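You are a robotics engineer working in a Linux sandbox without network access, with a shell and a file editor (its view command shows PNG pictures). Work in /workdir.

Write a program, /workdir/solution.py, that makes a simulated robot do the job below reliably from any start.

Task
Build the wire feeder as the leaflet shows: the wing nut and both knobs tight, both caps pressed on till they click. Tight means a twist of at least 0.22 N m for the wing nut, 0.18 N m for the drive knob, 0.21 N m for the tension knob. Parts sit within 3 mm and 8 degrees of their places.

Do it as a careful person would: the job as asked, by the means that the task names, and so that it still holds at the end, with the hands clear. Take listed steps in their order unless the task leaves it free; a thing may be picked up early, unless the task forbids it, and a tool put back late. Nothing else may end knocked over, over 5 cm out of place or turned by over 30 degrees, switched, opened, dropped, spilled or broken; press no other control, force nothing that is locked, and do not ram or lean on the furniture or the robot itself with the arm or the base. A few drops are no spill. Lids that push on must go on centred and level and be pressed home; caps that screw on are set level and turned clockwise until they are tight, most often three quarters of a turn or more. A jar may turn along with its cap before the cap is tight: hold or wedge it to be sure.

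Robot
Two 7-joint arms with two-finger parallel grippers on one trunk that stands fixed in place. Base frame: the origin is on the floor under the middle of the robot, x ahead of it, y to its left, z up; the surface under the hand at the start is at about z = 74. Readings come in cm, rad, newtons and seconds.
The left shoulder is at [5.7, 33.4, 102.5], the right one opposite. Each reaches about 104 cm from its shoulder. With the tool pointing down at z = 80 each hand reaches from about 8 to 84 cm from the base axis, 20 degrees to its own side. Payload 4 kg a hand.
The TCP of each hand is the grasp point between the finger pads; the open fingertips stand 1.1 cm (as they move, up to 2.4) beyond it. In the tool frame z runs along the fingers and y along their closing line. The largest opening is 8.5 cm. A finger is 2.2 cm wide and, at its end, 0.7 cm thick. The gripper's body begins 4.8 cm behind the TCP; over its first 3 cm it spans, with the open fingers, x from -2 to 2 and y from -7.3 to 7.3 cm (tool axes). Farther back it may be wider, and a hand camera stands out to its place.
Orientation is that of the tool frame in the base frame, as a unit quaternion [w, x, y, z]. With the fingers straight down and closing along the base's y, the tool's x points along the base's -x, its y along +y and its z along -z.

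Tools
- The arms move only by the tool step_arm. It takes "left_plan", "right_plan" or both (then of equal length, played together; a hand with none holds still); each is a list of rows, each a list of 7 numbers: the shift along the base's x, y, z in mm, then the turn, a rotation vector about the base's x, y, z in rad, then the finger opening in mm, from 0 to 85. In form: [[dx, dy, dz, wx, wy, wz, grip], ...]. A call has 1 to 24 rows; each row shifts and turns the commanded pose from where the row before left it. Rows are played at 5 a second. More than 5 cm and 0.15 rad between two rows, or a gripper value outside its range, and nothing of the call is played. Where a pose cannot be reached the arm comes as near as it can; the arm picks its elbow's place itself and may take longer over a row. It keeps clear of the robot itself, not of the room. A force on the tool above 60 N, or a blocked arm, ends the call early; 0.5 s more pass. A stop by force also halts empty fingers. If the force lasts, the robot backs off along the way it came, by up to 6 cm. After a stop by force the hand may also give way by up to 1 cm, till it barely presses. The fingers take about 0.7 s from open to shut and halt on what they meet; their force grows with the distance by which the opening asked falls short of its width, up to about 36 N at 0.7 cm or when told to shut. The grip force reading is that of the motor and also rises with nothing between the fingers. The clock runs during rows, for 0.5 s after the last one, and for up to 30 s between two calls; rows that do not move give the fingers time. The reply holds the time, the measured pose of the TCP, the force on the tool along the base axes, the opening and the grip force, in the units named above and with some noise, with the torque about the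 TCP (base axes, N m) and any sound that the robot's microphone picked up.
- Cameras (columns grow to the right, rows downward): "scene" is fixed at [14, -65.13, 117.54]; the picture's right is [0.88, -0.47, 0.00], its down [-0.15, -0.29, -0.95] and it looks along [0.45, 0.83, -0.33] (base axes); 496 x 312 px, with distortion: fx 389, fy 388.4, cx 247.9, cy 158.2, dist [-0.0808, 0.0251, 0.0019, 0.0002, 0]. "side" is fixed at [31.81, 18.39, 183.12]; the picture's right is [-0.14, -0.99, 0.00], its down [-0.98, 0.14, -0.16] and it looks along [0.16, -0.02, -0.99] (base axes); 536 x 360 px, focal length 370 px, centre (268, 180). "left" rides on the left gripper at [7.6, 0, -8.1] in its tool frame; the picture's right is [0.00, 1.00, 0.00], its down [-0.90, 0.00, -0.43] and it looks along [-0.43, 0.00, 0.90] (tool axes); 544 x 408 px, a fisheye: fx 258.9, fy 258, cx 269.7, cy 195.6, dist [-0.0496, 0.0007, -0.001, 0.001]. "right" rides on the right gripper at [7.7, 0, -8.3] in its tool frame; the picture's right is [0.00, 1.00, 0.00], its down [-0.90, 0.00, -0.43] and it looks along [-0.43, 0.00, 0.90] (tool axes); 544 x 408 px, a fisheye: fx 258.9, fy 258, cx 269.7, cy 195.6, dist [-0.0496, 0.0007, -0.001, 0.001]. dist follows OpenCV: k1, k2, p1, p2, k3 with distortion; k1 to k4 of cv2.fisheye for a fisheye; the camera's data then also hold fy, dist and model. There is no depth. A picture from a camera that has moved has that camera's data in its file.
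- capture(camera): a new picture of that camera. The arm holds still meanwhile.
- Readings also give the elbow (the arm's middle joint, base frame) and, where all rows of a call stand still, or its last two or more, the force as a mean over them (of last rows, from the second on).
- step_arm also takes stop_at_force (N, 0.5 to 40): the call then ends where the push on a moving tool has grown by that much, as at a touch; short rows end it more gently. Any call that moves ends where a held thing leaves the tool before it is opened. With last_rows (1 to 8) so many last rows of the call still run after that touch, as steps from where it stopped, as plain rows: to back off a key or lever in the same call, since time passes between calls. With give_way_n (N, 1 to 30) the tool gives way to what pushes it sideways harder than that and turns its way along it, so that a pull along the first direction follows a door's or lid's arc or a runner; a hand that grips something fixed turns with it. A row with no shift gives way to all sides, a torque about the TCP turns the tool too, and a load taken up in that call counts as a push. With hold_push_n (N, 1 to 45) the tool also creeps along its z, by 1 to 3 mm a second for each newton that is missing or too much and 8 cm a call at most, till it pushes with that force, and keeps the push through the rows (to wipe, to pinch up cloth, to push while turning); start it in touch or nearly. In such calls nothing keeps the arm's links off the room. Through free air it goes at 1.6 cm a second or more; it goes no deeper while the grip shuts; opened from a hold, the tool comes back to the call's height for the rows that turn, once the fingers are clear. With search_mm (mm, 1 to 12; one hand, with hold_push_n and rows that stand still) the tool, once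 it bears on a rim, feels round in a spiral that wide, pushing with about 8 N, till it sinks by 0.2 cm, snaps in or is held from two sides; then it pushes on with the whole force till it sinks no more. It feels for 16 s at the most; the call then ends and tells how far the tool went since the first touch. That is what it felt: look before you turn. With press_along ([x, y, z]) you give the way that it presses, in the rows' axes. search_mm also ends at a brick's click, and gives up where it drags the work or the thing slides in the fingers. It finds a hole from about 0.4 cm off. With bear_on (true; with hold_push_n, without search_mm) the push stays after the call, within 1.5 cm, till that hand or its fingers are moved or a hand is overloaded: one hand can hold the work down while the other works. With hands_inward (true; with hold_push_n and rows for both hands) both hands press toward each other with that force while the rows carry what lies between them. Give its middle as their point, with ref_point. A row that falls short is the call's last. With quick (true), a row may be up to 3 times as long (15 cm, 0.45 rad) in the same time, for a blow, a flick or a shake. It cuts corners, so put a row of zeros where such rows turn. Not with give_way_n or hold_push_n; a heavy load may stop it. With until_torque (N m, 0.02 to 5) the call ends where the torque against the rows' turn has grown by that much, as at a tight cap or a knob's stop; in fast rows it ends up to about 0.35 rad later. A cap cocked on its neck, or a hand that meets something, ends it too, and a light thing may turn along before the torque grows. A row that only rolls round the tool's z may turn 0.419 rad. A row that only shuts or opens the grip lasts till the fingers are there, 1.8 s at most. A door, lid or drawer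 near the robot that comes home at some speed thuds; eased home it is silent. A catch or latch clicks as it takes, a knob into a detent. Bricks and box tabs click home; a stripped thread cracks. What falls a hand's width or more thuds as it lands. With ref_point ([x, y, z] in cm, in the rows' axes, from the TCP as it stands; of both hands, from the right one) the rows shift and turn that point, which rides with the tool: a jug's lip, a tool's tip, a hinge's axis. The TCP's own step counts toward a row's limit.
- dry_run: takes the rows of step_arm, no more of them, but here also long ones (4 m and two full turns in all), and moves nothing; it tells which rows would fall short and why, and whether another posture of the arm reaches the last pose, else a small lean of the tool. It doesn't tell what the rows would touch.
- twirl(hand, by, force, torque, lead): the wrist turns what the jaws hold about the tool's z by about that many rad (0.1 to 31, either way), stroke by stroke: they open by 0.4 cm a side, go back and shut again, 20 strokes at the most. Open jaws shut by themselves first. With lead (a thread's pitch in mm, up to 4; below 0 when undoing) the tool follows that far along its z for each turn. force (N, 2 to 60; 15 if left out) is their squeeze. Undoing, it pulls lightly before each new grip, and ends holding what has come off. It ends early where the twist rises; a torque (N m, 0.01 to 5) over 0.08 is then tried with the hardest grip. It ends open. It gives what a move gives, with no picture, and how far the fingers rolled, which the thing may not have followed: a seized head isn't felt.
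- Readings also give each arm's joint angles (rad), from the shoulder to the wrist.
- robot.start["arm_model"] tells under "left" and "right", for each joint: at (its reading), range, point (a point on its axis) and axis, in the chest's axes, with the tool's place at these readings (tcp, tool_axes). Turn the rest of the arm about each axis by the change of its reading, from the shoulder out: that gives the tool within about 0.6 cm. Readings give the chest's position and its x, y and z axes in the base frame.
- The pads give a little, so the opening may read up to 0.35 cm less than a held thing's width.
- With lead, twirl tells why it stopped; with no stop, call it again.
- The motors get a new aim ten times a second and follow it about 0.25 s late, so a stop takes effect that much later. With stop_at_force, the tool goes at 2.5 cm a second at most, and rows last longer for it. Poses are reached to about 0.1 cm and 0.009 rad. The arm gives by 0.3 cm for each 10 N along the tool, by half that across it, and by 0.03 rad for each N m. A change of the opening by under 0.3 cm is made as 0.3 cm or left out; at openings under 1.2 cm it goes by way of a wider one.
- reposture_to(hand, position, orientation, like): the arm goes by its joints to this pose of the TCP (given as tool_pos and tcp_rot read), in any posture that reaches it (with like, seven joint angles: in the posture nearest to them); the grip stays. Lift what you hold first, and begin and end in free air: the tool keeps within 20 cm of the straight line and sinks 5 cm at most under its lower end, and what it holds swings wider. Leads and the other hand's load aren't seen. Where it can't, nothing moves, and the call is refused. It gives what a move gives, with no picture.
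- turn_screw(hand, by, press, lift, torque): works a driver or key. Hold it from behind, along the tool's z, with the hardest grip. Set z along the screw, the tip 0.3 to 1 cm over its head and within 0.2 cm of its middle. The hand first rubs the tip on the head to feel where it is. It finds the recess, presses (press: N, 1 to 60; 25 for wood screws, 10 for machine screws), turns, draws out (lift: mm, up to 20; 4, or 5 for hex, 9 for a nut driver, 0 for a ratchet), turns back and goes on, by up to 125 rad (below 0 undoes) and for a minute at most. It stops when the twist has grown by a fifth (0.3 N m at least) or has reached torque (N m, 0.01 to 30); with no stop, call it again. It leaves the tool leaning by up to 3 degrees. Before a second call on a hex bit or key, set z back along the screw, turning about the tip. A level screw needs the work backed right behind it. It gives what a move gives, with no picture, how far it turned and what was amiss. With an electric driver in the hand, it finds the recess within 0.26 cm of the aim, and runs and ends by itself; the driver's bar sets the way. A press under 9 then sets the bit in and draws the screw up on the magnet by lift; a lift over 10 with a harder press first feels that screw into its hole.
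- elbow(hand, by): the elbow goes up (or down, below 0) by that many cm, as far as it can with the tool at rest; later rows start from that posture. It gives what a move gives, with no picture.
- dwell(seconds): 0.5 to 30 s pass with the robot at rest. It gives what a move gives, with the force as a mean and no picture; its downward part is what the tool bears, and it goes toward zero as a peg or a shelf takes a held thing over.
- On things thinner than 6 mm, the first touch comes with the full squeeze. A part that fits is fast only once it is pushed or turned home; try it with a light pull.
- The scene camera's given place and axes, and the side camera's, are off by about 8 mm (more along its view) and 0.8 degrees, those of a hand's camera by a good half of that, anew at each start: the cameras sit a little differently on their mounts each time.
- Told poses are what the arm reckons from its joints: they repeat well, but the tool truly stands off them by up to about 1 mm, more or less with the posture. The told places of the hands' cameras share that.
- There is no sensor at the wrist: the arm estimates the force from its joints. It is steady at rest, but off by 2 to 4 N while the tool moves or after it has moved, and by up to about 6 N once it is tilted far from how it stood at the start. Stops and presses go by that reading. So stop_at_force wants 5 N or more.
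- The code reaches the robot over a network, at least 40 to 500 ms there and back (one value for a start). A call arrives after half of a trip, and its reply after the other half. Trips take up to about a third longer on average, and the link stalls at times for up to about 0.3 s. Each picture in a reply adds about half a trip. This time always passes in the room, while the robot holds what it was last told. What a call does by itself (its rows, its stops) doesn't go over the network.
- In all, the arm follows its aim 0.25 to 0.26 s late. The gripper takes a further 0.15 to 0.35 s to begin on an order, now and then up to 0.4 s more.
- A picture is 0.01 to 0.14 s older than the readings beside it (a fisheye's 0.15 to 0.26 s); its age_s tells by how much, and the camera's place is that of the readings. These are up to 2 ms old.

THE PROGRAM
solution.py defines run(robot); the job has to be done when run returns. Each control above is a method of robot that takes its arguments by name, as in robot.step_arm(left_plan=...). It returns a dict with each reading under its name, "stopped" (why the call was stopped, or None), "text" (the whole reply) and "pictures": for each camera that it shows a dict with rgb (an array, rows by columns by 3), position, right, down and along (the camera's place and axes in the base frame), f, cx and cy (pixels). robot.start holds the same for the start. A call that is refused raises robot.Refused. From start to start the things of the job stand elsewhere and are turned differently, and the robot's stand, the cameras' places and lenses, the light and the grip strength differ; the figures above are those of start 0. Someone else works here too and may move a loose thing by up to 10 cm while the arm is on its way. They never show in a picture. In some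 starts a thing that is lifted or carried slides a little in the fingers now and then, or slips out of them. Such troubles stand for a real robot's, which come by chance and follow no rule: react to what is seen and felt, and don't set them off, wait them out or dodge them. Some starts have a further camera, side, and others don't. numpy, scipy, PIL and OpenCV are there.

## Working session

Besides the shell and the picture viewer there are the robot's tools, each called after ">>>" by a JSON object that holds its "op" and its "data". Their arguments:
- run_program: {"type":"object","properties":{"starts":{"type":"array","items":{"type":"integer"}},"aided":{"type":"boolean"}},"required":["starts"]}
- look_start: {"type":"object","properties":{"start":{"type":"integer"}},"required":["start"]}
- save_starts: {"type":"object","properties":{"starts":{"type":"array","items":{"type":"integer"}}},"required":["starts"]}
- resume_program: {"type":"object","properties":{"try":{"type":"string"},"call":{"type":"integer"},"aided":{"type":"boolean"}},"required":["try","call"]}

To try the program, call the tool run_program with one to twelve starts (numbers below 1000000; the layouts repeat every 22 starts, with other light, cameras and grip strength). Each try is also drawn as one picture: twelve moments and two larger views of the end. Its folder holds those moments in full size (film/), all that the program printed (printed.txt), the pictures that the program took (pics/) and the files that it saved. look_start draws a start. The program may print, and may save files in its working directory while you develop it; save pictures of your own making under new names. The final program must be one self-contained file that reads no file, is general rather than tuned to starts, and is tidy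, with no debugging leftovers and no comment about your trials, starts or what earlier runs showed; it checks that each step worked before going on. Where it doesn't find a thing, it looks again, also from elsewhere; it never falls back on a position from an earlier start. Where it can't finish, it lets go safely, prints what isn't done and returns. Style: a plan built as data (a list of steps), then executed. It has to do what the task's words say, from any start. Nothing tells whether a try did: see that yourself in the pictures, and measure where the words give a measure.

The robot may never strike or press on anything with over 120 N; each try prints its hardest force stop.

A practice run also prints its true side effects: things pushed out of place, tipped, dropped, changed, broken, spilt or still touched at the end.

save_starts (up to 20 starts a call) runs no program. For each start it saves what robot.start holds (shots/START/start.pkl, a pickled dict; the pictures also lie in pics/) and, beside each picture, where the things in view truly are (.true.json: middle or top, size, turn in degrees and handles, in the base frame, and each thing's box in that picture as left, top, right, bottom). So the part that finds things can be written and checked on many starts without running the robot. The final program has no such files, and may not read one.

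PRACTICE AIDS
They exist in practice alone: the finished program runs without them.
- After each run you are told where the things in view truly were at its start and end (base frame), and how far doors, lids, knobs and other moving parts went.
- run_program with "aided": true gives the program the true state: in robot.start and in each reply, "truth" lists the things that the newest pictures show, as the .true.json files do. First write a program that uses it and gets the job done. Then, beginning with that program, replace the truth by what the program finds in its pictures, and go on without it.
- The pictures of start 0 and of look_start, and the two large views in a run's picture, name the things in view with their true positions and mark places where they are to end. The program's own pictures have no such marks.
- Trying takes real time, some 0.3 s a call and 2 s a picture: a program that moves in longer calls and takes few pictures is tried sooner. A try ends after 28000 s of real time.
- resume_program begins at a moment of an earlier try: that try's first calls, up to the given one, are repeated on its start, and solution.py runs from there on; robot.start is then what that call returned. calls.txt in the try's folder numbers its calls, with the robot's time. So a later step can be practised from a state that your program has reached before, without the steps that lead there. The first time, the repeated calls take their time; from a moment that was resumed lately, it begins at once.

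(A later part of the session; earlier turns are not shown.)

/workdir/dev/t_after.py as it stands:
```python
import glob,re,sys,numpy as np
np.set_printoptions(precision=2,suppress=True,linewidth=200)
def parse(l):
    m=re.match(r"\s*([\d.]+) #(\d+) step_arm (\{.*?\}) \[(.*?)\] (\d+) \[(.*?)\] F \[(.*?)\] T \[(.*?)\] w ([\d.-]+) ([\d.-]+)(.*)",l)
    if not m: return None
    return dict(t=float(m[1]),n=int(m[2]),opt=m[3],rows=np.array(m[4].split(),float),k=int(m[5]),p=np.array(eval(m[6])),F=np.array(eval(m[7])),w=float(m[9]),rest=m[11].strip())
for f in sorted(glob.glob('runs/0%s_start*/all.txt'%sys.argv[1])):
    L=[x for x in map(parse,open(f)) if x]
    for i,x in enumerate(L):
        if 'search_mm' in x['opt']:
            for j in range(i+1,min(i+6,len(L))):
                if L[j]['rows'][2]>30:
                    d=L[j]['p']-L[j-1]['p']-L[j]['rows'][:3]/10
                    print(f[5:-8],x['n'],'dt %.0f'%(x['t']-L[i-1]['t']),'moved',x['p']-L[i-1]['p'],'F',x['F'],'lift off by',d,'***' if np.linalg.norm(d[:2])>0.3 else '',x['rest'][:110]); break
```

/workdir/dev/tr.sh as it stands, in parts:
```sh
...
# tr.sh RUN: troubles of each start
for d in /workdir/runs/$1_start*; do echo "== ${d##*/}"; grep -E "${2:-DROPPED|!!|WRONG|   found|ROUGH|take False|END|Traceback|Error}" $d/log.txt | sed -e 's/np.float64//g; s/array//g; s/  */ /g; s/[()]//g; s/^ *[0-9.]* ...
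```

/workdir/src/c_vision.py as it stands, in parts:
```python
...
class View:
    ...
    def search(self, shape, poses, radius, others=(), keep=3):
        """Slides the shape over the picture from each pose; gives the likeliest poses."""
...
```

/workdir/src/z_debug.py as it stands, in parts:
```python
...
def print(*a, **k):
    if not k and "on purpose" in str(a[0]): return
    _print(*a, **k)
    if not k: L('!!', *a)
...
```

>>> {"op": "run_program", "data": {"starts": [228,510,232,233,234,235,236,237,238,239], "aided": true}}

```text
start 228: the program ran to its end; ended at 2010 s after 1208 calls; force stops 0; side effects: none; picture: runs/048_start228/film.png
truly, at the start (base frame, cm): brake disc middle [68.5, 27.2, 74.5], turned -26.0 degrees; small wire spool middle [44.7, 27.1, 76.9], turned -58.0 degrees; spool washer middle [69.2, 35.1, 74.5], turned -103.0 degrees; brake spring middle [54.4, 30.0, 75.0], turned -22.0 degrees; inlet guide middle [50.4, -18.8, 75.3], turned -95.0 degrees; outlet guide middle [67.3, -30.9, 75.3], turned -103.0 degrees; shaft spacer middle [69.5, 12.3, 74.5], turned -15.0 degrees; drive roll middle [55.4, -29.0, 74.6], turned 111.0 degrees; pressure arm middle [71.6, -4.0, 75.5], turned 60.0 degrees; pressure roller middle [66.5, -15.5, 74.6], turned -146.0 degrees; wing nut middle [67.5, 18.6, 74.8], turned -78.0 degrees; drive knob middle [46.7, -13.5, 75.4], turned -77.0 degrees; roller cap middle [46.0, -20.5, 74.7], turned -127.0 degrees; pivot cap middle [80.5, -25.4, 74.8], turned -147.0 degrees; tension knob middle [78.7, -16.5, 75.5], turned 4.0 degrees; magnet middle [47.5, 47.0, 75.7], turned -90.0 degrees
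truly, at the end (base frame, cm): brake disc middle [57.0, 11.6, 79.3], turned -78.0 degrees; small wire spool middle [57.0, 11.5, 82.7], turned -82.0 degrees; spool washer middle [57.0, 11.5, 86.1], turned -117.0 degrees; brake spring middle [56.9, 11.5, 87.5], turned -21.0 degrees; inlet guide middle [56.9, 2.0, 80.1], turned -90.0 degrees; outlet guide middle [57.0, -8.0, 80.1], turned -90.0 degrees; shaft spacer middle [55.4, -3.0, 79.3], turned -33.0 degrees; drive roll middle [55.4, -3.0, 80.4], turned 85.0 degrees; pressure arm middle [60.2, -3.1, 80.3], turned -90.0 degrees; pressure roller middle [58.5, -3.0, 80.4], turned 124.0 degrees; wing nut middle [57.0, 11.5, 89.6], turned 63.0 degrees; drive knob middle [55.4, -3.0, 82.4], turned -157.0 degrees; roller cap middle [58.6, -3.0, 81.8], turned -156.0 degrees; pivot cap middle [61.8, 1.2, 80.6], turned -24.0 degrees; tension knob middle [61.7, -7.5, 81.3], turned -32.0 degrees; magnet middle [47.5, 47.0, 75.7], turned -90.0 degrees
the outlet guide slipped out of the fingers
the pivot cap slipped out of the fingers
the pivot cap would not go on

start 510: the program ran to its end; ended at 1587 s after 928 calls; force stops 0; side effects: none; picture: runs/048_start510/film.png
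truly, at the start (base frame, cm): brake disc middle [83.9, 44.4, 74.5], turned 148.0 degrees; small wire spool middle [58.4, 40.2, 76.9], turned -67.0 degrees; spool washer middle [71.2, 35.9, 74.5], turned 108.0 degrees; brake spring middle [78.4, 22.7, 75.0], turned 40.0 degrees; inlet guide middle [39.9, -17.4, 75.3], turned -17.0 degrees; outlet guide middle [75.4, -15.0, 75.3], turned -19.0 degrees; shaft spacer middle [69.5, 22.5, 74.5], turned -31.0 degrees; drive roll middle [64.0, -9.0, 74.6], turned -30.0 degrees; pressure arm middle [69.7, 8.8, 75.5], turned -93.0 degrees; pressure roller middle [63.9, -20.3, 74.6], turned -171.0 degrees; wing nut middle [72.8, -0.6, 74.8], turned -85.0 degrees; drive knob middle [63.1, -3.5, 75.4], turned 117.0 degrees; roller cap middle [68.8, 29.6, 74.7], turned 92.0 degrees; pivot cap middle [46.4, -3.9, 74.8], turned -132.0 degrees; tension knob middle [44.2, 5.0, 75.5], turned 109.0 degrees; long tube middle [59.5, -40.5, 75.2], turned 0.0 degrees
truly, at the end (base frame, cm): brake disc middle [57.0, 21.5, 79.3], turned 83.0 degrees; small wire spool middle [57.0, 21.5, 82.7], turned -88.0 degrees; spool washer middle [57.0, 21.5, 86.1], turned 96.0 degrees; brake spring middle [57.1, 21.6, 87.6], turned -54.0 degrees; inlet guide middle [57.0, 12.0, 80.1], turned -90.0 degrees; outlet guide middle [57.0, 1.9, 80.1], turned -90.0 degrees; shaft spacer middle [55.4, 7.0, 79.3], turned -48.0 degrees; drive roll middle [55.5, 7.0, 80.4], turned -4.0 degrees; pressure arm middle [60.3, 6.9, 80.3], turned -90.0 degrees; pressure roller middle [58.6, 7.0, 80.4], turned 114.0 degrees; wing nut middle [57.0, 21.5, 89.6], turned -99.0 degrees; drive knob middle [55.5, 7.0, 82.4], turned 71.0 degrees; roller cap middle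 [58.6, 7.0, 81.8], turned 135.0 degrees; pivot cap middle [61.8, 11.2, 80.6], turned -114.0 degrees; tension knob middle [61.8, 2.5, 81.3], turned 69.0 degrees; magnet middle [47.5, 57.0, 75.7], turned -90.0 degrees
the fingers did not find the brake spring

start 232: the program ran to its end; ended at 1675 s after 1023 calls; force stops 0; side effects: none; picture: runs/048_start232/film.png
truly, at the start (base frame, cm): brake disc middle [75.0, 24.6, 74.5], turned -52.0 degrees; small wire spool middle [37.9, 30.2, 76.9], turned 89.0 degrees; spool washer middle [60.7, 42.9, 74.5], turned -61.0 degrees; brake spring middle [50.9, 33.9, 75.0], turned -5.0 degrees; inlet guide middle [64.7, -22.3, 75.3], turned -11.0 degrees; outlet guide middle [41.8, 12.9, 75.3], turned 129.0 degrees; shaft spacer middle [65.3, -29.5, 74.5], turned 60.0 degrees; drive roll middle [79.1, -21.3, 74.6], turned 92.0 degrees; pressure arm middle [73.2, 1.9, 75.5], turned -84.0 degrees; pressure roller middle [69.0, -16.7, 74.6], turned -156.0 degrees; wing nut middle [76.4, 11.3, 74.8], turned 79.0 degrees; drive knob middle [54.1, -15.8, 75.4], turned 57.0 degrees; roller cap middle [39.0, 5.4, 74.7], turned 46.0 degrees; pivot cap middle [45.8, -16.2, 74.8], turned 56.0 degrees; tension knob middle [41.6, -4.9, 75.5], turned -167.0 degrees; short tube middle [54.3, -28.7, 75.2], turned 0.0 degrees
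truly, at the end (base frame, cm): brake disc middle [57.1, 16.5, 79.3], turned -102.0 degrees; small wire spool middle [57.1, 16.5, 82.7], turned 68.0 degrees; spool washer middle [57.0, 16.5, 86.1], turned -27.0 degrees; brake spring middle [57.0, 16.5, 87.6], turned -4.0 degrees; inlet guide middle [57.0, 6.9, 80.1], turned -90.0 degrees; outlet guide middle [57.1, -3.1, 80.1], turned -90.0 degrees; shaft spacer middle [55.5, 2.0, 79.3], turned 59.0 degrees; drive roll middle [55.5, 2.0, 80.4], turned 176.0 degrees; pressure arm middle [60.3, 1.8, 80.3], turned -90.0 degrees; pressure roller middle [58.6, 1.9, 80.4], turned 114.0 degrees; wing nut middle [57.0, 16.5, 89.6], turned 83.0 degrees; drive knob middle [55.5, 2.0, 82.4], turned 0.0 degrees; roller cap middle [58.6, 2.0, 81.8], turned 74.0 degrees; pivot cap middle [61.9, 6.2, 80.7], turned 51.0 degrees; tension knob middle [61.8, -2.5, 81.3], turned -160.0 degrees; magnet middle [47.5, 52.0, 75.7], turned -90.0 degrees
the pivot cap has shifted in the fingers

start 233: the program ran to its end; ended at 1407 s after 853 calls; force stops 0; side effects: none; picture: runs/048_start233/film.png
truly, at the start (base frame, cm): brake disc middle [71.7, 28.8, 74.5], turned 97.0 degrees; small wire spool middle [38.4, 27.4, 76.9], turned -2.0 degrees; spool washer middle [69.1, -2.5, 74.5], turned -171.0 degrees; brake spring middle [48.6, 20.0, 75.0], turned -17.0 degrees; inlet guide middle [54.2, -19.6, 75.3], turned 66.0 degrees; outlet guide middle [43.3, -9.2, 75.3], turned 72.0 degrees; shaft spacer middle [73.8, -9.4, 74.5], turned -3.0 degrees; drive roll middle [58.2, -26.0, 74.6], turned -149.0 degrees; pressure arm middle [69.7, -21.2, 75.5], turned -76.0 degrees; pressure roller middle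 [60.9, -33.3, 74.6], turned 9.0 degrees; wing nut middle [64.0, 17.6, 74.8], turned 112.0 degrees; drive knob middle [70.8, 5.2, 75.4], turned -88.0 degrees; roller cap middle [80.8, -19.0, 74.7], turned -24.0 degrees; pivot cap middle [46.7, -20.4, 74.8], turned 61.0 degrees; tension knob middle [79.1, 4.8, 75.5], turned -53.0 degrees; short tube middle [54.3, -38.7, 75.2], turned 0.0 degrees
truly, at the end (base frame, cm): brake disc middle [57.0, 6.6, 79.3], turned 46.0 degrees; small wire spool middle [57.0, 6.5, 82.7], turned -23.0 degrees; spool washer middle [57.0, 6.5, 86.1], turned -167.0 degrees; brake spring middle [57.0, 6.6, 87.6], turned -14.0 degrees; inlet guide middle [57.0, -3.1, 80.1], turned -90.0 degrees; outlet guide middle [57.0, -13.1, 80.1], turned -90.0 degrees; shaft spacer middle [55.5, -8.0, 79.3], turned 10.0 degrees; drive roll middle [55.4, -8.0, 80.4], turned -95.0 degrees; pressure arm middle [60.3, -8.1, 80.3], turned -90.0 degrees; pressure roller middle [58.6, -8.0, 80.4], turned -67.0 degrees; wing nut middle [57.0, 6.5, 89.6], turned -102.0 degrees; drive knob middle [55.4, -8.0, 82.4], turned 145.0 degrees; roller cap middle [58.6, -8.0, 81.8], turned -23.0 degrees; pivot cap middle [61.8, -3.8, 80.6], turned 46.0 degrees; tension knob middle [61.8, -12.5, 81.3], turned -129.0 degrees; magnet middle [47.5, 42.0, 75.7], turned -90.0 degrees

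start 234: the program ran to its end; ended at 1823 s after 934 calls; force stops 0; side effects: none; picture: runs/048_start234/film.png
truly, at the start (base frame, cm): brake disc middle [74.3, 25.8, 74.5], turned 120.0 degrees; small wire spool middle [37.4, 16.4, 76.9], turned -82.0 degrees; spool washer middle [51.3, 13.0, 74.5], turned -26.0 degrees; brake spring middle [46.0, -12.4, 75.0], turned 27.0 degrees; inlet guide middle [68.0, -11.3, 75.3], turned -66.0 degrees; outlet guide middle [43.8, -34.8, 75.3], turned -45.0 degrees; shaft spacer middle [78.5, -3.5, 74.5], turned 49.0 degrees; drive roll middle [63.2, -30.2, 74.6], turned -177.0 degrees; pressure arm middle [71.7, 15.6, 75.5], turned -39.0 degrees; pressure roller middle [42.7, -26.2, 74.6], turned -33.0 degrees; wing nut middle [43.8, -7.4, 74.8], turned -72.0 degrees; drive knob middle [55.4, -36.0, 75.4], turned 145.0 degrees; roller cap middle [70.7, -29.4, 74.7], turned 0.0 degrees; pivot cap middle [68.9, -19.6, 74.8], turned -38.0 degrees; tension knob middle [83.8, -31.2, 75.5], turned -60.0 degrees; feeder base middle [57.0, -6.0, 82.0], turned -90.0 degrees
truly, at the end (base frame, cm): brake disc middle [57.1, 1.6, 79.3], turned 45.0 degrees; small wire spool middle [57.0, 1.6, 82.7], turned -98.0 degrees; spool washer middle [57.1, 1.6, 86.1], turned 33.0 degrees; brake spring middle [57.0, 1.4, 87.6], turned 41.0 degrees; inlet guide middle [57.0, -8.0, 80.1], turned -90.0 degrees; outlet guide middle [57.0, -18.1, 80.1], turned -91.0 degrees; shaft spacer middle [55.5, -12.9, 79.3], turned 22.0 degrees; drive roll middle [55.5, -13.0, 80.4], turned 176.0 degrees; pressure arm middle [60.3, -13.1, 80.3], turned -90.0 degrees; pressure roller middle [58.6, -13.0, 80.4],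 turned -62.0 degrees; wing nut middle [57.0, 1.5, 89.6], turned 168.0 degrees; drive knob middle [55.5, -13.0, 82.4], turned 69.0 degrees; roller cap middle [58.6, -13.0, 81.8], turned -29.0 degrees; pivot cap middle [61.8, -8.8, 80.6], turned -37.0 degrees; tension knob middle [61.8, -17.5, 81.3], turned -90.0 degrees; magnet middle [47.5, 37.0, 75.7], turned -90.0 degrees
the fingers did not find the shaft spacer

start 235: the program ran to its end; ended at 1664 s after 1011 calls; force stops 0; side effects: none; picture: runs/048_start235/film.png
truly, at the start (base frame, cm): brake disc middle [70.6, 19.4, 74.5], turned -167.0 degrees; small wire spool middle [49.6, 29.9, 76.9], turned 48.0 degrees; spool washer middle [69.6, 28.3, 74.5], turned 99.0 degrees; brake spring middle [67.1, -12.0, 75.0], turned 32.0 degrees; inlet guide middle [40.8, -1.4, 75.3], turned 178.0 degrees; outlet guide middle [61.3, -23.5, 75.3], turned -165.0 degrees; shaft spacer middle [45.5, 15.0, 74.5], turned 157.0 degrees; drive roll middle [67.0, -18.2, 74.6], turned -141.0 degrees; pressure arm middle [72.5, 1.4, 75.5], turned -4.0 degrees; pressure roller middle [46.7, -20.0, 74.6], turned -176.0 degrees; wing nut middle [44.2, 8.1, 74.8], turned 1.0 degrees; drive knob middle [58.4, -14.8, 75.4], turned -157.0 degrees; roller cap middle [73.2, -22.6, 74.7], turned 51.0 degrees; pivot cap middle [76.7, -9.5, 74.8], turned 56.0 degrees; tension knob middle [37.9, -10.2, 75.5], turned 93.0 degrees; feeder base middle [57.0, 4.0, 82.0], turned -90.0 degrees
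truly, at the end (base frame, cm): brake disc middle [57.0, 11.5, 79.3], turned 136.0 degrees; small wire spool middle [57.0, 11.6, 82.7], turned 27.0 degrees; spool washer middle [56.9, 11.6, 86.1], turned 88.0 degrees; brake spring middle [56.8, 11.5, 87.6], turned 52.0 degrees; inlet guide middle [57.0, 1.9, 80.1], turned -90.0 degrees; outlet guide middle [57.0, -8.0, 80.1], turned -90.0 degrees; shaft spacer middle [55.5, -3.0, 79.3], turned -100.0 degrees; drive roll middle [55.5, -3.0, 80.4], turned -94.0 degrees; pressure arm middle [60.3, -3.1, 80.3], turned -90.0 degrees; pressure roller middle [58.6, -3.0, 80.4], turned 139.0 degrees; wing nut middle [57.0, 11.5, 89.6], turned -105.0 degrees; drive knob middle [55.5, -3.0, 82.4], turned 118.0 degrees; roller cap middle [58.6, -3.0, 81.8], turned 23.0 degrees; pivot cap middle [61.8, 1.2, 80.6], turned 69.0 degrees; tension knob middle [61.8, -7.5, 81.3], turned 45.0 degrees; magnet middle [47.5, 47.0, 75.7], turned -90.0 degrees

start 236: the program ran to its end; ended at 1465 s after 899 calls; force stops 0; side effects: none; picture: runs/048_start236/film.png
truly, at the start (base frame, cm): brake disc middle [77.7, 29.2, 74.5], turned -24.0 degrees; small wire spool middle [52.8, 31.9, 76.9], turned 1.0 degrees; spool washer middle [86.4, 35.0, 74.5], turned -99.0 degrees; brake spring middle [67.0, 36.2, 75.0], turned -153.0 degrees; inlet guide middle [85.1, 3.0, 75.3], turned 12.0 degrees; outlet guide middle [43.4, -14.9, 75.3], turned 138.0 degrees; shaft spacer middle [74.8, -22.3, 74.5], turned 46.0 degrees; drive roll middle [44.4, -20.8, 74.6], turned -165.0 degrees; pressure arm middle [52.0, -1.2, 75.5], turned -72.0 degrees; pressure roller middle [61.0, -11.0, 74.6], turned 158.0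 degrees; wing nut middle [87.2, 18.5, 74.8], turned 54.0 degrees; drive knob middle [52.8, 22.3, 75.4], turned 113.0 degrees; roller cap middle [48.7, 7.3, 74.7], turned -93.0 degrees; pivot cap middle [67.3, -11.6, 74.8], turned -133.0 degrees; tension knob middle [79.2, 12.9, 75.5], turned -107.0 degrees; magnet middle [57.5, 52.0, 75.7], turned -90.0 degrees
truly, at the end (base frame, cm): brake disc middle [67.1, 16.5, 79.3], turned -12.0 degrees; small wire spool middle [67.1, 16.5, 82.7], turned -15.0 degrees; spool washer middle [67.1, 16.5, 86.1], turned -116.0 degrees; brake spring middle [67.1, 16.6, 87.6], turned -139.0 degrees; inlet guide middle [67.0, 6.9, 80.1], turned -90.0 degrees; outlet guide middle [67.1, -3.1, 80.1], turned -89.0 degrees; shaft spacer middle [65.4, 2.0, 79.3], turned 59.0 degrees; drive roll middle [65.5, 2.0, 80.4], turned -94.0 degrees; pressure arm middle [70.2, 1.9, 80.3], turned -90.0 degrees; pressure roller middle [68.6, 2.1, 80.4], turned 129.0 degrees; wing nut middle [67.0, 16.5, 89.6], turned 155.0 degrees; drive knob middle [65.5, 2.0, 82.4], turned 45.0 degrees; roller cap middle [68.6, 2.1, 81.8], turned -62.0 degrees; pivot cap middle [71.8, 6.2, 80.6], turned -120.0 degrees; tension knob middle [71.8, -2.5, 81.3], turned 179.0 degrees; magnet middle [57.5, 52.0, 75.7], turned -90.0 degrees

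start 237: the program ran to its end; ended at 1393 s after 866 calls; force stops 0; side effects: none; picture: runs/048_start237/film.png
truly, at the start (base frame, cm): brake disc middle [74.8, 12.0, 74.5], turned -94.0 degrees; small wire spool middle [49.8, 28.1, 76.9], turned -70.0 degrees; spool washer middle [72.8, 24.9, 74.5], turned 41.0 degrees; brake spring middle [43.0, -0.5, 75.0], turned -166.0 degrees; inlet guide middle [44.8, -26.4, 75.3], turned 95.0 degrees; outlet guide middle [71.1, -24.5, 75.3], turned 69.0 degrees; shaft spacer middle [50.4, -11.6, 74.5], turned 46.0 degrees; drive roll middle [76.7, -24.9, 74.6], turned -109.0 degrees; pressure arm middle [76.9, -0.7, 75.5], turned 10.0 degrees; pressure roller middle [48.7, -20.8, 74.6], turned 23.0 degrees; wing nut middle [45.4, 4.4, 74.8], turned 92.0 degrees; drive knob middle [55.6, -31.2, 75.4], turned 25.0 degrees; roller cap middle [72.4, 5.7, 74.7], turned 168.0 degrees; pivot cap middle [64.3, -34.1, 74.8], turned -55.0 degrees; tension knob middle [78.9, -31.6, 75.5], turned -44.0 degrees; feeder base middle [62.0, -1.0, 82.0], turned -90.0 degrees
truly, at the end (base frame, cm): brake disc middle [62.1, 6.5, 79.3], turned -98.0 degrees; small wire spool middle [62.0, 6.5, 82.7], turned -90.0 degrees; spool washer middle [62.1, 6.4, 86.1], turned 31.0 degrees; brake spring middle [62.0, 6.4, 87.6], turned -161.0 degrees; inlet guide middle [62.1, -3.1, 80.1], turned -90.0 degrees; outlet guide middle [62.1, -13.1, 80.1], turned -90.0 degrees; shaft spacer middle [60.5, -8.0, 79.3], turned 89.0 degrees; drive roll middle [60.5, -8.0, 80.4], turned -94.0 degrees; pressure arm middle [65.2, -8.1, 80.3], turned -90.0 degrees; pressure roller middle [63.5, -8.0, 80.4], turned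 -23.0 degrees; wing nut middle [62.0, 6.5, 89.6], turned -84.0 degrees; drive knob middle [60.5, -8.0, 82.4], turned -90.0 degrees; roller cap middle [63.6, -7.9, 81.8], turned 153.0 degrees; pivot cap middle [66.8, -3.8, 80.6], turned -70.0 degrees; tension knob middle [66.8, -12.5, 81.3], turned -84.0 degrees; magnet middle [52.5, 42.0, 75.7], turned -90.0 degrees

start 238: the program ran to its end; ended at 1648 s after 926 calls; force stops 0; side effects: none; picture: runs/048_start238/film.png
truly, at the start (base frame, cm): brake disc middle [62.7, 29.8, 74.5], turned -165.0 degrees; small wire spool middle [40.8, 16.8, 76.9], turned -121.0 degrees; spool washer middle [71.4, 21.9, 74.5], turned -8.0 degrees; brake spring middle [76.6, 18.9, 75.0], turned 19.0 degrees; inlet guide middle [45.5, 3.9, 75.3], turned -99.0 degrees; outlet guide middle [65.2, -23.5, 75.3], turned -163.0 degrees; shaft spacer middle [51.0, -20.7, 74.5], turned -2.0 degrees; drive roll middle [77.9, -14.8, 74.6], turned -5.0 degrees; pressure arm middle [73.8, -4.8, 75.5], turned 16.0 degrees; pressure roller middle [57.9, -30.4, 74.6], turned 3.0 degrees; wing nut middle [70.8, -17.7, 74.8], turned -64.0 degrees; drive knob middle [69.5, 8.4, 75.4], turned -65.0 degrees; roller cap middle [52.8, -27.4, 74.7], turned -177.0 degrees; pivot cap middle [63.9, -29.9, 74.8], turned -4.0 degrees; tension knob middle [72.5, -29.4, 75.5], turned -141.0 degrees; short tube middle [54.3, -38.7, 75.2], turned 0.0 degrees
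truly, at the end (base frame, cm): small wire spool middle [57.0, 6.6, 82.7], turned -143.0 degrees; spool washer middle [57.1, 6.6, 86.1], turned -21.0 degrees; brake spring middle [57.0, 6.7, 87.5], turned -3.0 degrees; inlet guide middle [57.0, -3.1, 80.1], turned -90.0 degrees; outlet guide middle [57.0, -13.1, 80.1], turned -91.0 degrees; shaft spacer middle [55.5, -8.0, 79.3], turned 12.0 degrees; drive roll middle [55.5, -8.0, 80.4], turned 86.0 degrees; pressure arm middle [60.3, -8.1, 80.3], turned -90.0 degrees; pressure roller middle [58.6, -8.0, 80.4], turned -56.0 degrees; wing nut middle [57.0, 6.5, 89.6], turned -120.0 degrees; drive knob middle [55.5, -8.0, 82.4], turned -126.0 degrees; roller cap middle [58.6, -8.0, 81.8], turned 153.0 degrees; pivot cap middle [61.8, -3.8, 80.6], turned -21.0 degrees; tension knob middle [61.8, -12.5, 81.3], turned -176.0 degrees; magnet middle [47.5, 42.0, 75.7], turned -90.0 degrees; magnet middle [53.7, 42.0, 75.7], turned -90.0 degrees
the fingers did not find the brake spring

start 239: the program ran to its end; ended at 1331 s after 840 calls; force stops 0; side effects: none; picture: runs/048_start239/film.png
truly, at the start (base frame, cm): brake disc middle [45.2, -1.0, 74.5], turned 100.0 degrees; small wire spool middle [47.1, 30.0, 76.9], turned 154.0 degrees; spool washer middle [70.8, 26.3, 74.5], turned 52.0 degrees; brake spring middle [80.4, 34.5, 75.0], turned 60.0 degrees; inlet guide middle [72.2, -21.2, 75.3], turned -76.0 degrees; outlet guide middle [36.7, -20.0, 75.3], turned -51.0 degrees; shaft spacer middle [67.0, -18.1, 74.5], turned 79.0 degrees; drive roll middle [48.3, -14.0, 74.6], turned -80.0 degrees; pressure arm middle [73.2, 9.9, 75.5], turned -26.0 degrees; pressure roller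 middle [47.6, -24.6, 74.6], turned 83.0 degrees; wing nut middle [77.0, -9.6, 74.8], turned -136.0 degrees; drive knob middle [82.0, -21.0, 75.4], turned 175.0 degrees; roller cap middle [60.0, -14.6, 74.7], turned 63.0 degrees; pivot cap middle [43.0, -11.0, 74.8], turned 38.0 degrees; tension knob middle [71.2, -4.4, 75.5], turned -59.0 degrees; short tube middle [54.3, -33.7, 75.2], turned 0.0 degrees
truly, at the end (base frame, cm): brake disc middle [57.0, 11.5, 79.3], turned 36.0 degrees; small wire spool middle [56.9, 11.6, 82.7], turned 131.0 degrees; spool washer middle [57.0, 11.4, 86.1], turned 40.0 degrees; brake spring middle [56.8, 11.6, 87.5], turned 16.0 degrees; inlet guide middle [56.9, 1.9, 80.1], turned -90.0 degrees; outlet guide middle [56.9, -8.1, 80.1], turned -91.0 degrees; shaft spacer middle [55.4, -3.0, 79.3], turned 93.0 degrees; drive roll middle [55.3, -3.0, 80.4], turned -95.0 degrees; pressure arm middle [60.1, -3.2, 80.3], turned -90.0 degrees; pressure roller middle [58.5, -3.0, 80.4], turned 38.0 degrees; wing nut middle [57.0, 11.5, 89.6], turned 71.0 degrees; drive knob middle [55.3, -3.0, 82.4], turned 96.0 degrees; roller cap middle [58.5, -3.0, 81.9], turned 3.0 degrees; pivot cap middle [61.7, 1.2, 80.6], turned 53.0 degrees; tension knob middle [61.7, -7.5, 81.3], turned -104.0 degrees; magnet middle [47.5, 47.0, 75.7], turned -90.0 degrees
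```

```bash
cd /workdir; awk '/PIVOT CAP/{f=1} /ROLLER CAP/{f=0} f' runs/048_start228/log.txt | sed -e 's/np.float64//g; s/array//g; s/  */ /g' | cut -c1-220; python3 dev/t_after.py 48 | cut -c1-170; grep -c "hold_push_n': 8}" runs/048_*/all.txt
```

```text
1164.6 #735 PIVOT CAP plan 0.3s right final cost 6.4 [ 80.42 -25.16 76.75 -180. -10. ] [ 61.58 1.23 82.62 -149.81 -10. ] 
1171.0 #738 locate 0s True 0.65 [ 80.51 -25.18 74.78] 0 -0 TRUE [80.5, -25.4, 74.8] yaw -147.0 tilt 0
1175.2 #740 step_arm {'stop_at_force': 9} [80.21, -25.22, 76.79] F [-0.9, -1.1, 0.7] Tz 0.0 w 3.57 
1177.4 #743 held 0.65 (([-0.06, 0.04, -0.01]), ([ 80.46, -25.22, 74.78]), (-0.0)) TRUE [80.5, -25.4, 74.8] yaw -148.0 tilt 0
1177.4 #743 take True w 1.97
1180.3 #745 step_arm {} [72.84, -25.96, 81.17] F [-0.7, -0.3, 0.9] Tz -0.1 w 0.0 STOP stopped in row 5 (right hand): the held thing left the tool; the commanded pose is now the measured one
1180.3 #745 MOVE FAILED [ 61.58 1.24 89.06 -149.82 -9.98] at [ 72.84 -25.96 81.17 -180. -5.39]
1180.3 #745 aim RAISED Trouble('the pivot cap slipped out of the fingers')
1180.3 #745 !! the pivot cap slipped out of the fingers
1244.9 #778 sight 12 views 5s missing [] 
1244.9 #778 survey 7.6s [56.92 4.16 78.78] -89.96229687952437 missing []
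1244.9 #778 found pivot cap 1 False (([ 76.19, -26.27, 75. ]), 90) TRUE [76.3, -26.5, 75.0] yaw -65.0 tilt 88
1244.9 #779 PIVOT CAP plan 0.4s right stage cost 7.3 [ 75.23 -26.94 76.61 -145.43 -50. ] [ 72.44 -23.77 76.78 -30. 33. ] 
1258.0 #781 locate 0s True 0.62 [ 76.17 -26.31 75. ] 90 29 TRUE [76.3, -26.5, 75.0] yaw -65.0 tilt 88
1262.3 #783 step_arm {'stop_at_force': 9} [75.16, -26.88, 76.71] F [-2.0, -1.4, 2.0] Tz 0.18 w 3.43 
1264.3 #785 take True w 2.01
1276.9 #789 step_arm {'stop_at_force': 6} [72.48, -23.63, 76.66] F [-0.1, 0.2, 4.4] Tz 0.11 w 2.01 
1279.5 #792 PIVOT CAP plan 0.5s right final cost 4.9 [ 73.61 -24.45 76.59 -165. 0. ] [ 61.77 1.36 82.47 -149.96 0. ] 
1288.2 #796 locate 0s True 0.58 [ 73.35 -24.18 74.78] 0 150 TRUE [73.5, -24.4, 74.8] yaw 122.0 tilt 180
1292.4 #798 step_arm {'stop_at_force': 9} [73.43, -24.14, 76.47] F [0.3, -0.6, 1.2] Tz 0.06 w 3.37 
1295.4 #802 held 0.56 (([-0.15, -0.03, 0. ]), ([ 73.2 , -24.19, 74.78]), (150.0)) TRUE [73.4, -24.3, 74.8] yaw 122.0 tilt 179
1295.4 #802 take True w 2.01
1303.3 #806 held 0.53 (([-0.03, -0.06, -0. ]), ([61.74, 1.41, 82.2 ]), (165.0)) TRUE [62.0, 1.3, 82.2] yaw 137.0 tilt 179
1304.4 #807 aim plate [ 0.05 0. 0. -0.08] [ 62. 1.4 82.43 -150.23 -0. ] at [0. 0.04 1.15 0.02 0. ] part [61.82 1.4 81.81]
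1306.0 #808 step_arm {'stop_at_force': 7} [62.09, 1.45, 83.2] F [0.2, 0.3, 1.8] Tz 0.02 w 2.01 STOP
1307.3 #809 step_arm {'stop_at_force': 7} [62.04, 1.44, 83.2] F [-0.3, 0.3, 2.3] Tz -0.02 w 2.01 STOP
1308.5 #810 step_arm {'hold_push_n': 8} [62.11, 1.47, 83.17] F [-0.9, -0.2, 6.7] Tz -0.02 w 2.01 
1325.2 #811 step_arm {'hold_push_n': 8, 'search_mm': 4} [62.09, 1.41, 83.14] F [-1.5, -2.9, 9.6] Tz 0.0 w 2.01 the right tool went since the first touch: [0.0, -0.06, -0.03]
1326.5 #812 step_arm {'stop_at_force': 5} [62.07, 1.49, 83.1] F [-0.9, -0.1, 1.7] Tz -0.07 w 2.01 STOP
1328.0 #813 step_arm {'stop_at_force': 7} [61.98, 1.63, 83.06] F [-0.4, 0.7, 2.1] Tz -0.13 w 2.01 STOP
1329.3 #814 step_arm {'stop_at_force': 7} [61.98, 1.61, 83.05] F [-0.9, 0.3, 1.9] Tz -0.23 w 2.01 STOP
1330.7 #815 step_arm {'stop_at_force': 7} [61.95, 1.58, 83.05] F [-0.1, -0.2, 1.7] Tz -0.2 w 2.01 STOP
1332.0 #816 step_arm {'stop_at_force': 7} [61.98, 1.61, 83.04] F [-0.7, -0.6, 2.1] Tz -0.26 w 2.01 STOP
1333.1 #817 step_arm {'hold_push_n': 8} [61.96, 1.63, 83.01] F [0.0, -0.1, 6.3] Tz -0.25 w 2.01 
1349.9 #818 step_arm {'hold_push_n': 8, 'search_mm': 4} [62.41, 1.47, 82.94] F [3.4, 2.7, 7.8] Tz -0.07 w 2.01 the right tool went since the first touch: [0.45, -0.16, -0.08]
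1351.1 #819 step_arm {'stop_at_force': 5} [62.26, 1.37, 82.97] F [-0.6, -0.4, 1.5] Tz -0.01 w 1.97 STOP
1352.5 #820 step_arm {'stop_at_force': 7} [62.16, 1.36, 82.99] F [0.7, 0.1, 2.6] Tz -0.07 w 1.97 STOP
1353.8 #821 step_arm {'stop_at_force': 7} [62.18, 1.36, 82.99] F [-0.2, 0.1, 2.9] Tz -0.11 w 1.97 STOP
1353.8 #821 insert RAISED Trouble('the pivot cap would not go on')
1353.8 #821 !! the pivot cap would not go on
1364.1 #827 step_arm {'stop_at_force': 6} [68.87, 0.57, 76.44] F [-2.7, -1.8, 4.3] Tz -0.01 w 1.97 
1491.0 #889 sight 20 views 9s missing [] 
1491.0 #889 survey 13.6s [56.86 4.16 78.78] -89.87463671226702 missing []
1491.0 #889 found pivot cap 1 False (([68.73, 0.34, 74.77]), 180) TRUE [68.8, 0.4, 74.8] yaw 138.0 tilt 180
1491.0 #890 PIVOT CAP plan 2.5s right stage ROUGH pivot cap cost 2.9 [ 68.48 0.27 76.75 -165. -10. ] [ 68.84 -2. 76.76 -180. -10. ] 
1513.0 #894 locate 0s True 0.72 [68.83 0.49 74.77] 180 -0 TRUE [68.8, 0.4, 74.8] yaw 138.0 tilt 180
1517.9 #896 step_arm {'stop_at_force': 9} [68.59, 0.46, 76.8] F [-1.3, -0.8, 1.2] Tz 0.01 w 2.72 
1519.8 #898 take True w 2.01
1525.8 #901 step_arm {'stop_at_force': 6} [68.92, -1.91, 76.8] F [-2.4, -1.4, 5.0] Tz -0.05 w 2.01 
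1529.0 #904 PIVOT CAP plan 1.3s right stage cost 4.9 [ 69.38 -3.06 76.73 -255. 40. ] [ 66.18 -18.57 76.54 -105. -50. ] [ 66.14 -18.73 76.38 -105. -57. ]
1538.0 #908 locate 0s True 0.72 [69.09 -2.02 74.77] 180 -15 TRUE [69.1, -2.0, 74.8] yaw 123.0 tilt 180
1542.4 #910 step_arm {'stop_at_force': 9} [69.31, -3.04, 76.72] F [-2.3, -1.1, 1.4] Tz -0.18 w 3.37 
1544.6 #912 take True w 1.9
1559.2 #917 step_arm {'stop_at_force': 6} [66.28, -18.57, 76.44] F [-4.1, -3.3, 6.4] Tz -0.16 w 1.9 
1575.4 #923 step_arm {'stop_at_force': 6} [66.17, -18.6, 76.27] F [-2.9, -1.8, 3.6] Tz -0.02 w 2.01 
1577.9 #926 PIVOT CAP plan 0.5s right final cost 4.2 [ 66.57 -17.11 76.59 -104.76 0. ] [ 61.72 1.37 82.47 -179.87 0. ] 
1582.7 #929 locate 0s True 0.71 [ 66.46 -17.3 74.78] 0 15 TRUE [66.5, -17.5, 74.8] yaw 50.0 tilt 0
1586.8 #931 step_arm {'stop_at_force': 9} [66.52, -17.27, 76.52] F [-0.8, 0.6, 0.9] Tz -0.04 w 3.43 
1589.6 #935 held 0.66 (([-0.03, -0.06, 0. ]), ([ 66.4 , -17.31, 74.77]), (15.2)) TRUE [66.4, -17.4, 74.8] yaw 50.0 tilt 0
1589.6 #935 take True w 1.97
1596.3 #939 held 0.56 (([0.08, 0.04, 0. ]), ([61.84, 1.35, 82.16]), (-59.5)) TRUE [61.8, 1.2, 82.0] yaw -24.0 tilt 0
1597.3 #940 aim plate [ 0.04 -0.04 0. 0.06] [ 61.74 1.31 82.49 -179.44 -0.07] at [ 0.05 0.03 1.13 0.36 -0.05] part [61.81 1.37 81.79]
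1599.2 #941 step_arm {'stop_at_force': 7} [61.79, 1.34, 82.7] F [-0.5, 0.1, 1.3] Tz -0.03 w 1.97 STOP
1599.2 #941 inserted [ 0.05 0.03 0.21 -0.21 -0.04]
1616.6 #949 on_pin 0.58 (([61.87, 1.25, 80.75]), -90) [ 0.15 -0.08 0. -0.3 ] TRUE [61.8, 1.2, 80.7] yaw -24.0 tilt 0
1622.7 #954 step_arm {'stop_at_force': 7} [61.85, 1.24, 83.86] F [-0.9, -0.2, 5.6] Tz -0.15 w 0.0 
1624.1 #955 step_arm {'hold_push_n': 15} [61.84, 1.26, 83.74] F [-4.3, 2.6, 14.6] Tz -0.12 w 0.0 heard: snap
1630.4 #960 pressed left [ 61.91 1.17 88.73 134.87 0.45]
1630.4 #961 on_pin 0.57 (([61.83, 1.21, 80.75]), -90) [ 0.03 -0.07 0. -0.15] TRUE [61.8, 1.2, 80.6] yaw -24.0 tilt 0
048_start228 818 dt 17 moved [ 0.45 -0.16 -0.07] F [3.4 2.7 7.8] lift off by [0.06 0.01 0.03]  J [0.693, 1.051, 0.401, 0.867, -0.358, 1.276, 0.134] the right tool went si
048_start228 1008 dt 4 moved [-0.2  -0.06 -0.65] F [-1.3 -0.8  1.7] lift off by [0.02 0.01 0.02]  J [0.604, 0.775, 0.314, 1.414, -0.319, 0.806, 0.328] the right tool went
048_start232 100 dt 8 moved [ 0.06 -0.02  0.  ] F [ 2.1 -0.2 -1.4] lift off by [-0.04 -0.05 -0.03]  J [-0.014, 0.773, -0.581, 1.417, 0.44, 1.077, 0.415] the left tool wen
048_start232 410 dt 3 moved [-0.14 -0.12 -0.79] F [-0.8 -0.8 -1.9] lift off by [0.04 0.04 0.05]  J [0.817, 0.984, 0.4, 1.04, -0.38, 1.152, -2.011] the right tool went sin
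048_start232 839 dt 5 moved [-0.12  0.29 -0.73] F [1.3 1.5 0.4] lift off by [ 0.01  0.04 -0.31]  J [0.522, 0.925, 0.171, 1.121, -0.162, 1.098, 1.232] the left tool went s
048_start233 660 dt 4 moved [-0.24 -0.12 -0.7 ] F [1.7 0.4 1.8] lift off by [-0.01  0.05  0.04]  J [0.143, 1.119, -0.906, 1.045, 0.834, 1.297, -0.403] the right tool went
048_start234 760 dt 5 moved [-0.3   0.02 -0.68] F [ 0.8 -0.3 -0.7] lift off by [-0.04  0.04 -0.42]  J [0.264, 0.932, -0.323, 1.157, 0.302, 1.089, -0.084] the right tool w
048_start234 823 dt 4 moved [-0.31 -0.15 -0.59] F [ 3.2  1.6 -1.1] lift off by [-0.04 -0.06 -0.34]  J [0.113, 0.649, -0.234, 1.754, 0.372, 0.403, -0.325] the right tool w
048_start236 172 dt 5 moved [-0.36  0.04 -0.7 ] F [1.3 2.3 0.7] lift off by [ 0.02 -0.04  0.08]  J [0.086, 0.899, -0.459, 0.937, 0.37, 1.351, -0.623] the left tool went s
048_start236 366 dt 3 moved [-0.08  0.07 -0.81] F [3.1 0.4 0.2] lift off by [0.02 0.01 0.02]  J [0.496, 1.168, -0.04, 0.604, -0.12, 1.278, 1.093] the right tool went sinc
048_start236 451 dt 5 moved [-0.11  0.05 -0.5 ] F [-0.3  1.3  0.7] lift off by [-0.09  0.02  0.06]  J [0.813, 1.182, 1.127, 0.838, -0.998, 1.515, 0.714] the left tool wen
048_start236 678 dt 8 moved [-0.45  0.23 -0.61] F [0.8 0.3 2.3] lift off by [ 0.04  0.06 -0.27]  J [0.635, 1.168, 0.688, 0.642, -0.634, 1.44, 0.024] the left tool went si
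048_start236 712 dt 5 moved [-0.26  0.19 -0.66] F [1.4 1.3 0.6] lift off by [0.04 0.04 0.03]  J [0.639, 1.124, 0.534, 0.695, -0.539, 1.216, 0.237] the left tool went sinc
048_start237 93 dt 4 moved [-0.23  0.14 -3.12] F [-0.7  1.1  0.2] lift off by [-0.03 -0.03 -0.21]  J [0.298, 0.888, -0.319, 1.096, 0.278, 1.166, 0.449] the left tool went
048_start237 134 dt 6 moved [-0.23  0.23 -3.38] F [-1.4 -0.2  4.2] lift off by [-0.06  0.05 -0.32]  J [0.353, 0.846, -0.183, 1.065, 0.138, 1.211, 0.003] the left tool wen
048_start237 367 dt 17 moved [-0.04  0.   -0.77] F [ -6.3 -13.2  10.7] lift off by [ 0.04  0.03 -0.31]  J [0.719, 1.007, 0.569, 1.054, -0.504, 1.204, -1.792] the right to
048_start237 428 dt 8 moved [-0.26  0.07 -1.05] F [-0.4  1.2  1.9] lift off by [-0.06 -0.   -0.29]  J [0.344, 0.873, -0.173, 1.255, 0.162, 0.986, 0.801] the right tool we
048_start237 706 dt 7 moved [-0.25  0.3  -0.65] F [-0.5  0.4  1.3] lift off by [ 0.04  0.07 -0.37]  J [0.766, 1.203, 0.693, 0.548, -0.649, 1.492, -0.162] the left tool we
048_start237 741 dt 3 moved [-0.1  -0.06 -0.62] F [ 1.2 -0.2  1.2] lift off by [-0.03  0.02 -0.31]  J [0.361, 0.84, 0.063, 1.25, -0.045, 0.88, -0.037] the right tool went
048_start238 498 dt 7 moved [ 0.17 -0.23 -0.58] F [ 0.8 -0.7  2.2] lift off by [ 0.    0.03 -0.02]  J [1.087, 1.133, 1.136, 0.983, -0.97, 1.477, 0.562] the left tool went
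048_start239 649 dt 4 moved [-0.16  0.29 -0.72] F [-0.1 -0.5 -0.1] lift off by [-0.02  0.04 -0.35]  J [0.799, 1.037, 0.71, 1.04, -0.644, 1.246, 0.363] the left tool went 
048_start239 714 dt 5 moved [-0.26  0.07 -0.7 ] F [ 1.4 -2.   0.3] lift off by [ 0.01 -0.08 -0.29]  J [0.569, 0.897, 0.295, 1.141, -0.246, 1.126, 0.513] the right tool we
runs/048_start228/all.txt:2
runs/048_start232/all.txt:5
runs/048_start233/all.txt:1
runs/048_start234/all.txt:1
runs/048_start235/all.txt:0
runs/048_start236/all.txt:4
runs/048_start237/all.txt:5
runs/048_start238/all.txt:2
runs/048_start239/all.txt:2
runs/048_start510/all.txt:1
```

```bash
cd /workdir; cat > dev/t_twist.py <<'EOF'
import glob,re,sys
rows={}
for f in sorted(glob.glob('runs/0%s_start*/log.txt'%sys.argv[1])):
    part=None; tw=[]
    for l in open(f):
        m=re.search(r'#\d+ ([A-Z ]+) plan',l)
        if m: part=m[1]; tw=[]
        m=re.search(r'twist (-?[\d.]+) turns ([\d.]+)',l)
        if m: tw.append(float(m[1]))
        m=re.search(r'tightened ([\d.]+)',l)
        if m: rows.setdefault(part,[]).append((sorted(tw)[-3:],float(m[1]),f[5:-8]))
for p,r in rows.items():
    print(p,len(r),'turns %.2f..%.2f'%(min(x[1] for x in r),max(x[1] for x in r)))
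    for x in sorted(r,key=lambda x:x[0][-1])[:4]+sorted(r,key=lambda x:x[0][-1])[-2:]: print('   ',x)
EOF
python3 dev/t_twist.py '[34][58]'; grep -c "heard: snap" runs/048_*/all.txt; grep -h -o "heard: [a-z ,]*" runs/0[34][58]_*/all.txt | sed 's/ stopped.*//' | sort | uniq -c
```

```text
WING NUT 33 turns 6.19..6.68
    ([0.33, 0.35, 0.36], 6.36, '035_start114')
    ([0.31, 0.32, 0.36], 6.52, '038_start225')
    ([0.35, 0.35, 0.39], 6.68, '038_start221')
    ([0.35, 0.36, 0.4], 6.44, '038_start226')
    ([0.6, 0.62, 0.71], 6.49, '048_start228')
    ([0.51, 0.55, 0.81], 6.47, '038_start222')
DRIVE KNOB 33 turns 6.12..8.69
    ([0.23, 0.25, 0.25], 8.09, '048_start235')
    ([0.25, 0.26, 0.28], 6.25, '035_start111')
    ([0.25, 0.29, 0.29], 6.24, '035_start113')
    ([0.29, 0.29, 0.31], 6.17, '035_start114')
    ([0.48, 0.55, 0.6], 6.97, '048_start233')
    ([0.37, 0.55, 0.79], 6.52, '035_start116')
TENSION KNOB 32 turns 6.20..7.98
    ([0.3, 0.34, 0.34], 6.26, '038_start230')
    ([0.3, 0.34, 0.37], 6.55, '048_start235')
    ([0.31, 0.37, 0.38], 6.36, '038_start225')
    ([0.3, 0.32, 0.4], 6.29, '035_start112')
    ([0.33, 0.67, 0.71], 6.24, '038_start229')
    ([0.46, 0.65, 0.77], 6.43, '048_start233')
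runs/048_start228/all.txt:2
runs/048_start232/all.txt:2
runs/048_start233/all.txt:2
runs/048_start234/all.txt:2
runs/048_start235/all.txt:2
runs/048_start236/all.txt:2
runs/048_start237/all.txt:2
runs/048_start238/all.txt:2
runs/048_start239/all.txt:2
runs/048_start510/all.txt:2
     63 heard: snap
      1 heard: snap, pop
      2 heard: thud
```

```bash
cd /workdir; f=$(grep -l "snap, pop" runs/0[34][58]_*/log.txt); echo $f; grep -B6 -A14 "snap, pop" $f | sed -e 's/np.float64//g; s/array//g; s/  */ /g' | cut -c1-230; echo; awk '/DRIVE KNOB/{f=1} /PRESSURE ARM/{f=0} f' runs/048_start235/log.txt | grep -E "twist|creep|tightened" | tail -16 | cut -c1-200
```

```text
runs/038_start224/log.txt
1227.8 #718 locate 0s True 0.77 [68.75 29.63 74.7 ] 0 -0 TRUE [68.8, 29.6, 74.7] yaw 92.0 tilt 0
1232.4 #720 step_arm {'stop_at_force': 9} [68.78, 29.68, 76.6] F [-0.5, -0.8, 1.2] Tz 0.03 w 3.0 
1234.6 #723 held 0.79 (([-0.1 , -0.03, 0. ]), ([68.68, 29.71, 74.7 ]), (0.0)) TRUE [68.8, 29.6, 74.7] yaw 92.0 tilt 0
1234.6 #723 take True w 1.68
1241.7 #727 held 0.76 (([-0.05, -0.03, -0. ]), ([58.52, 7.02, 83.1 ]), (45.2)) TRUE [58.7, 7.0, 83.1] yaw 137.0 tilt 0
1243.0 #728 aim plate [ 0.01 -0.02 0. 0.15] [ 58.69 7.02 83.64 195.17 -0.02] at [-0.01 0.06 1.08 -0. -0.09] part [58.54 7.04 82.8 ]
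1244.6 #729 step_arm {'stop_at_force': 7} [58.66, 6.99, 84.2] F [-1.4, 0.5, -2.7] Tz 0.05 w 1.68 STOP heard: snap, pop
1246.5 #730 step_arm {'stop_at_force': 7} [58.61, 7.01, 83.7] F [-1.1, -0.7, 1.2] Tz 0.17 w 1.68 STOP
1246.5 #730 inserted [-0.08 -0.01 0.06 -0. -0.09]
1251.3 #734 on_pin 0.88 (([58.55, 7.05, 81.82]), -90) [0.01 0.05 0. 0.08] TRUE [58.6, 7.0, 81.8] yaw 136.0 tilt 0
1256.1 #737 step_arm {'stop_at_force': 7} [58.64, 7.09, 84.83] F [-1.9, -0.7, 6.9] Tz 0.04 w 0.0 
1257.6 #738 step_arm {'hold_push_n': 15} [58.65, 7.06, 84.82] F [-5.8, 0.8, 15.5] Tz -0.01 w 0.0 
1264.3 #743 pressed left [ 58.49 7.07 89.75 180. -0.11]
1264.3 #744 on_pin 0.89 (([58.54, 7.01, 81.82]), -90) [ 0. -0.01 0. -0.05] TRUE [58.6, 7.0, 81.8] yaw 136.0 tilt 0
1264.3 #745 TENSION KNOB plan 0.8s left final cost 0.6 [ 44.17 5. 77.76 135. 0. ] [ 61.85 2.52 84.23 135.13 0. ] 
1268.3 #747 locate 0s True 0.83 [44.19 5.02 75.5 ] 0 -0 TRUE [44.2, 5.0, 75.5] yaw 109.0 tilt 0
1272.9 #749 step_arm {'stop_at_force': 9} [44.23, 5.0, 77.75] F [-0.3, 0.5, 0.0] Tz 0.13 w 4.6 
1275.6 #752 held 0.84 (([-0.05, 0.04, 0. ]), ([44.13, 5.02, 75.5 ]), (0.0)) TRUE [44.2, 5.0, 75.5] yaw 109.0 tilt 0
1275.6 #752 take True w 3.19
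1281.9 #756 held 0.84 (([-0.04, -0.03, -0. ]), ([61.85, 2.56, 83.27]), (0.0)) TRUE [61.9, 2.5, 83.3] yaw 109.0 tilt 1
1283.4 #757 aim plate [-0.03 0.01 0. -0.03] [ 61.92 2.47 84.25 135.08 0.19] at [ 0.03 -0.02 1.05 0. 0.12] part [61.83 2.5 83.02]

1101.3 #662      twist 0.09 turns 7.18 ([55.4, -3.0, 82.4], 123.0)
1111.2 #669    creep 250 to 223 True 2.56 26 25 33 36
1112.5 #671      twist 0.25 turns 7.25 ([55.4, -3.0, 82.4], 123.0)
1129.6 #686    creep 250 to 168 True 2.53 18 18 21 26 25 27 19 29 31 29 30 40
1130.9 #688      twist 0.25 turns 7.48 ([55.4, -3.0, 82.4], 122.0)
1141.5 #696    creep 250 to 216 True 2.59 19 2 8 21 34
1142.7 #698      twist 0.20 turns 7.57 ([55.4, -3.0, 82.4], 121.0)
1168.8 #718    creep 250 to 133 True 2.53 23 23 14 26 18 16 10 23 31 25 8 7 23 16 16 17 36
1171.1 #720      twist 0.14 turns 7.90 ([55.4, -3.0, 82.4], 119.0)
1182.2 #728    creep 250 to 216 True 2.56 24 30 21 32 42
1183.5 #730      twist 0.20 turns 7.99 ([55.4, -3.0, 82.4], 119.0)
1193.8 #737    creep 250 to 223 True 2.53 23 28 22 35
1195.1 #739      twist 0.11 turns 8.07 ([55.4, -3.0, 82.4], 118.0)
1200.2 #743    creep 250 to 244 True 2.59 43
1201.5 #745      twist 0.23 turns 8.09 ([55.4, -3.0, 82.4], 118.0)
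1203.7 #746   tightened 8.09 TRUE [55.4, -3.0, 82.4] yaw 118.0 tilt 0
```

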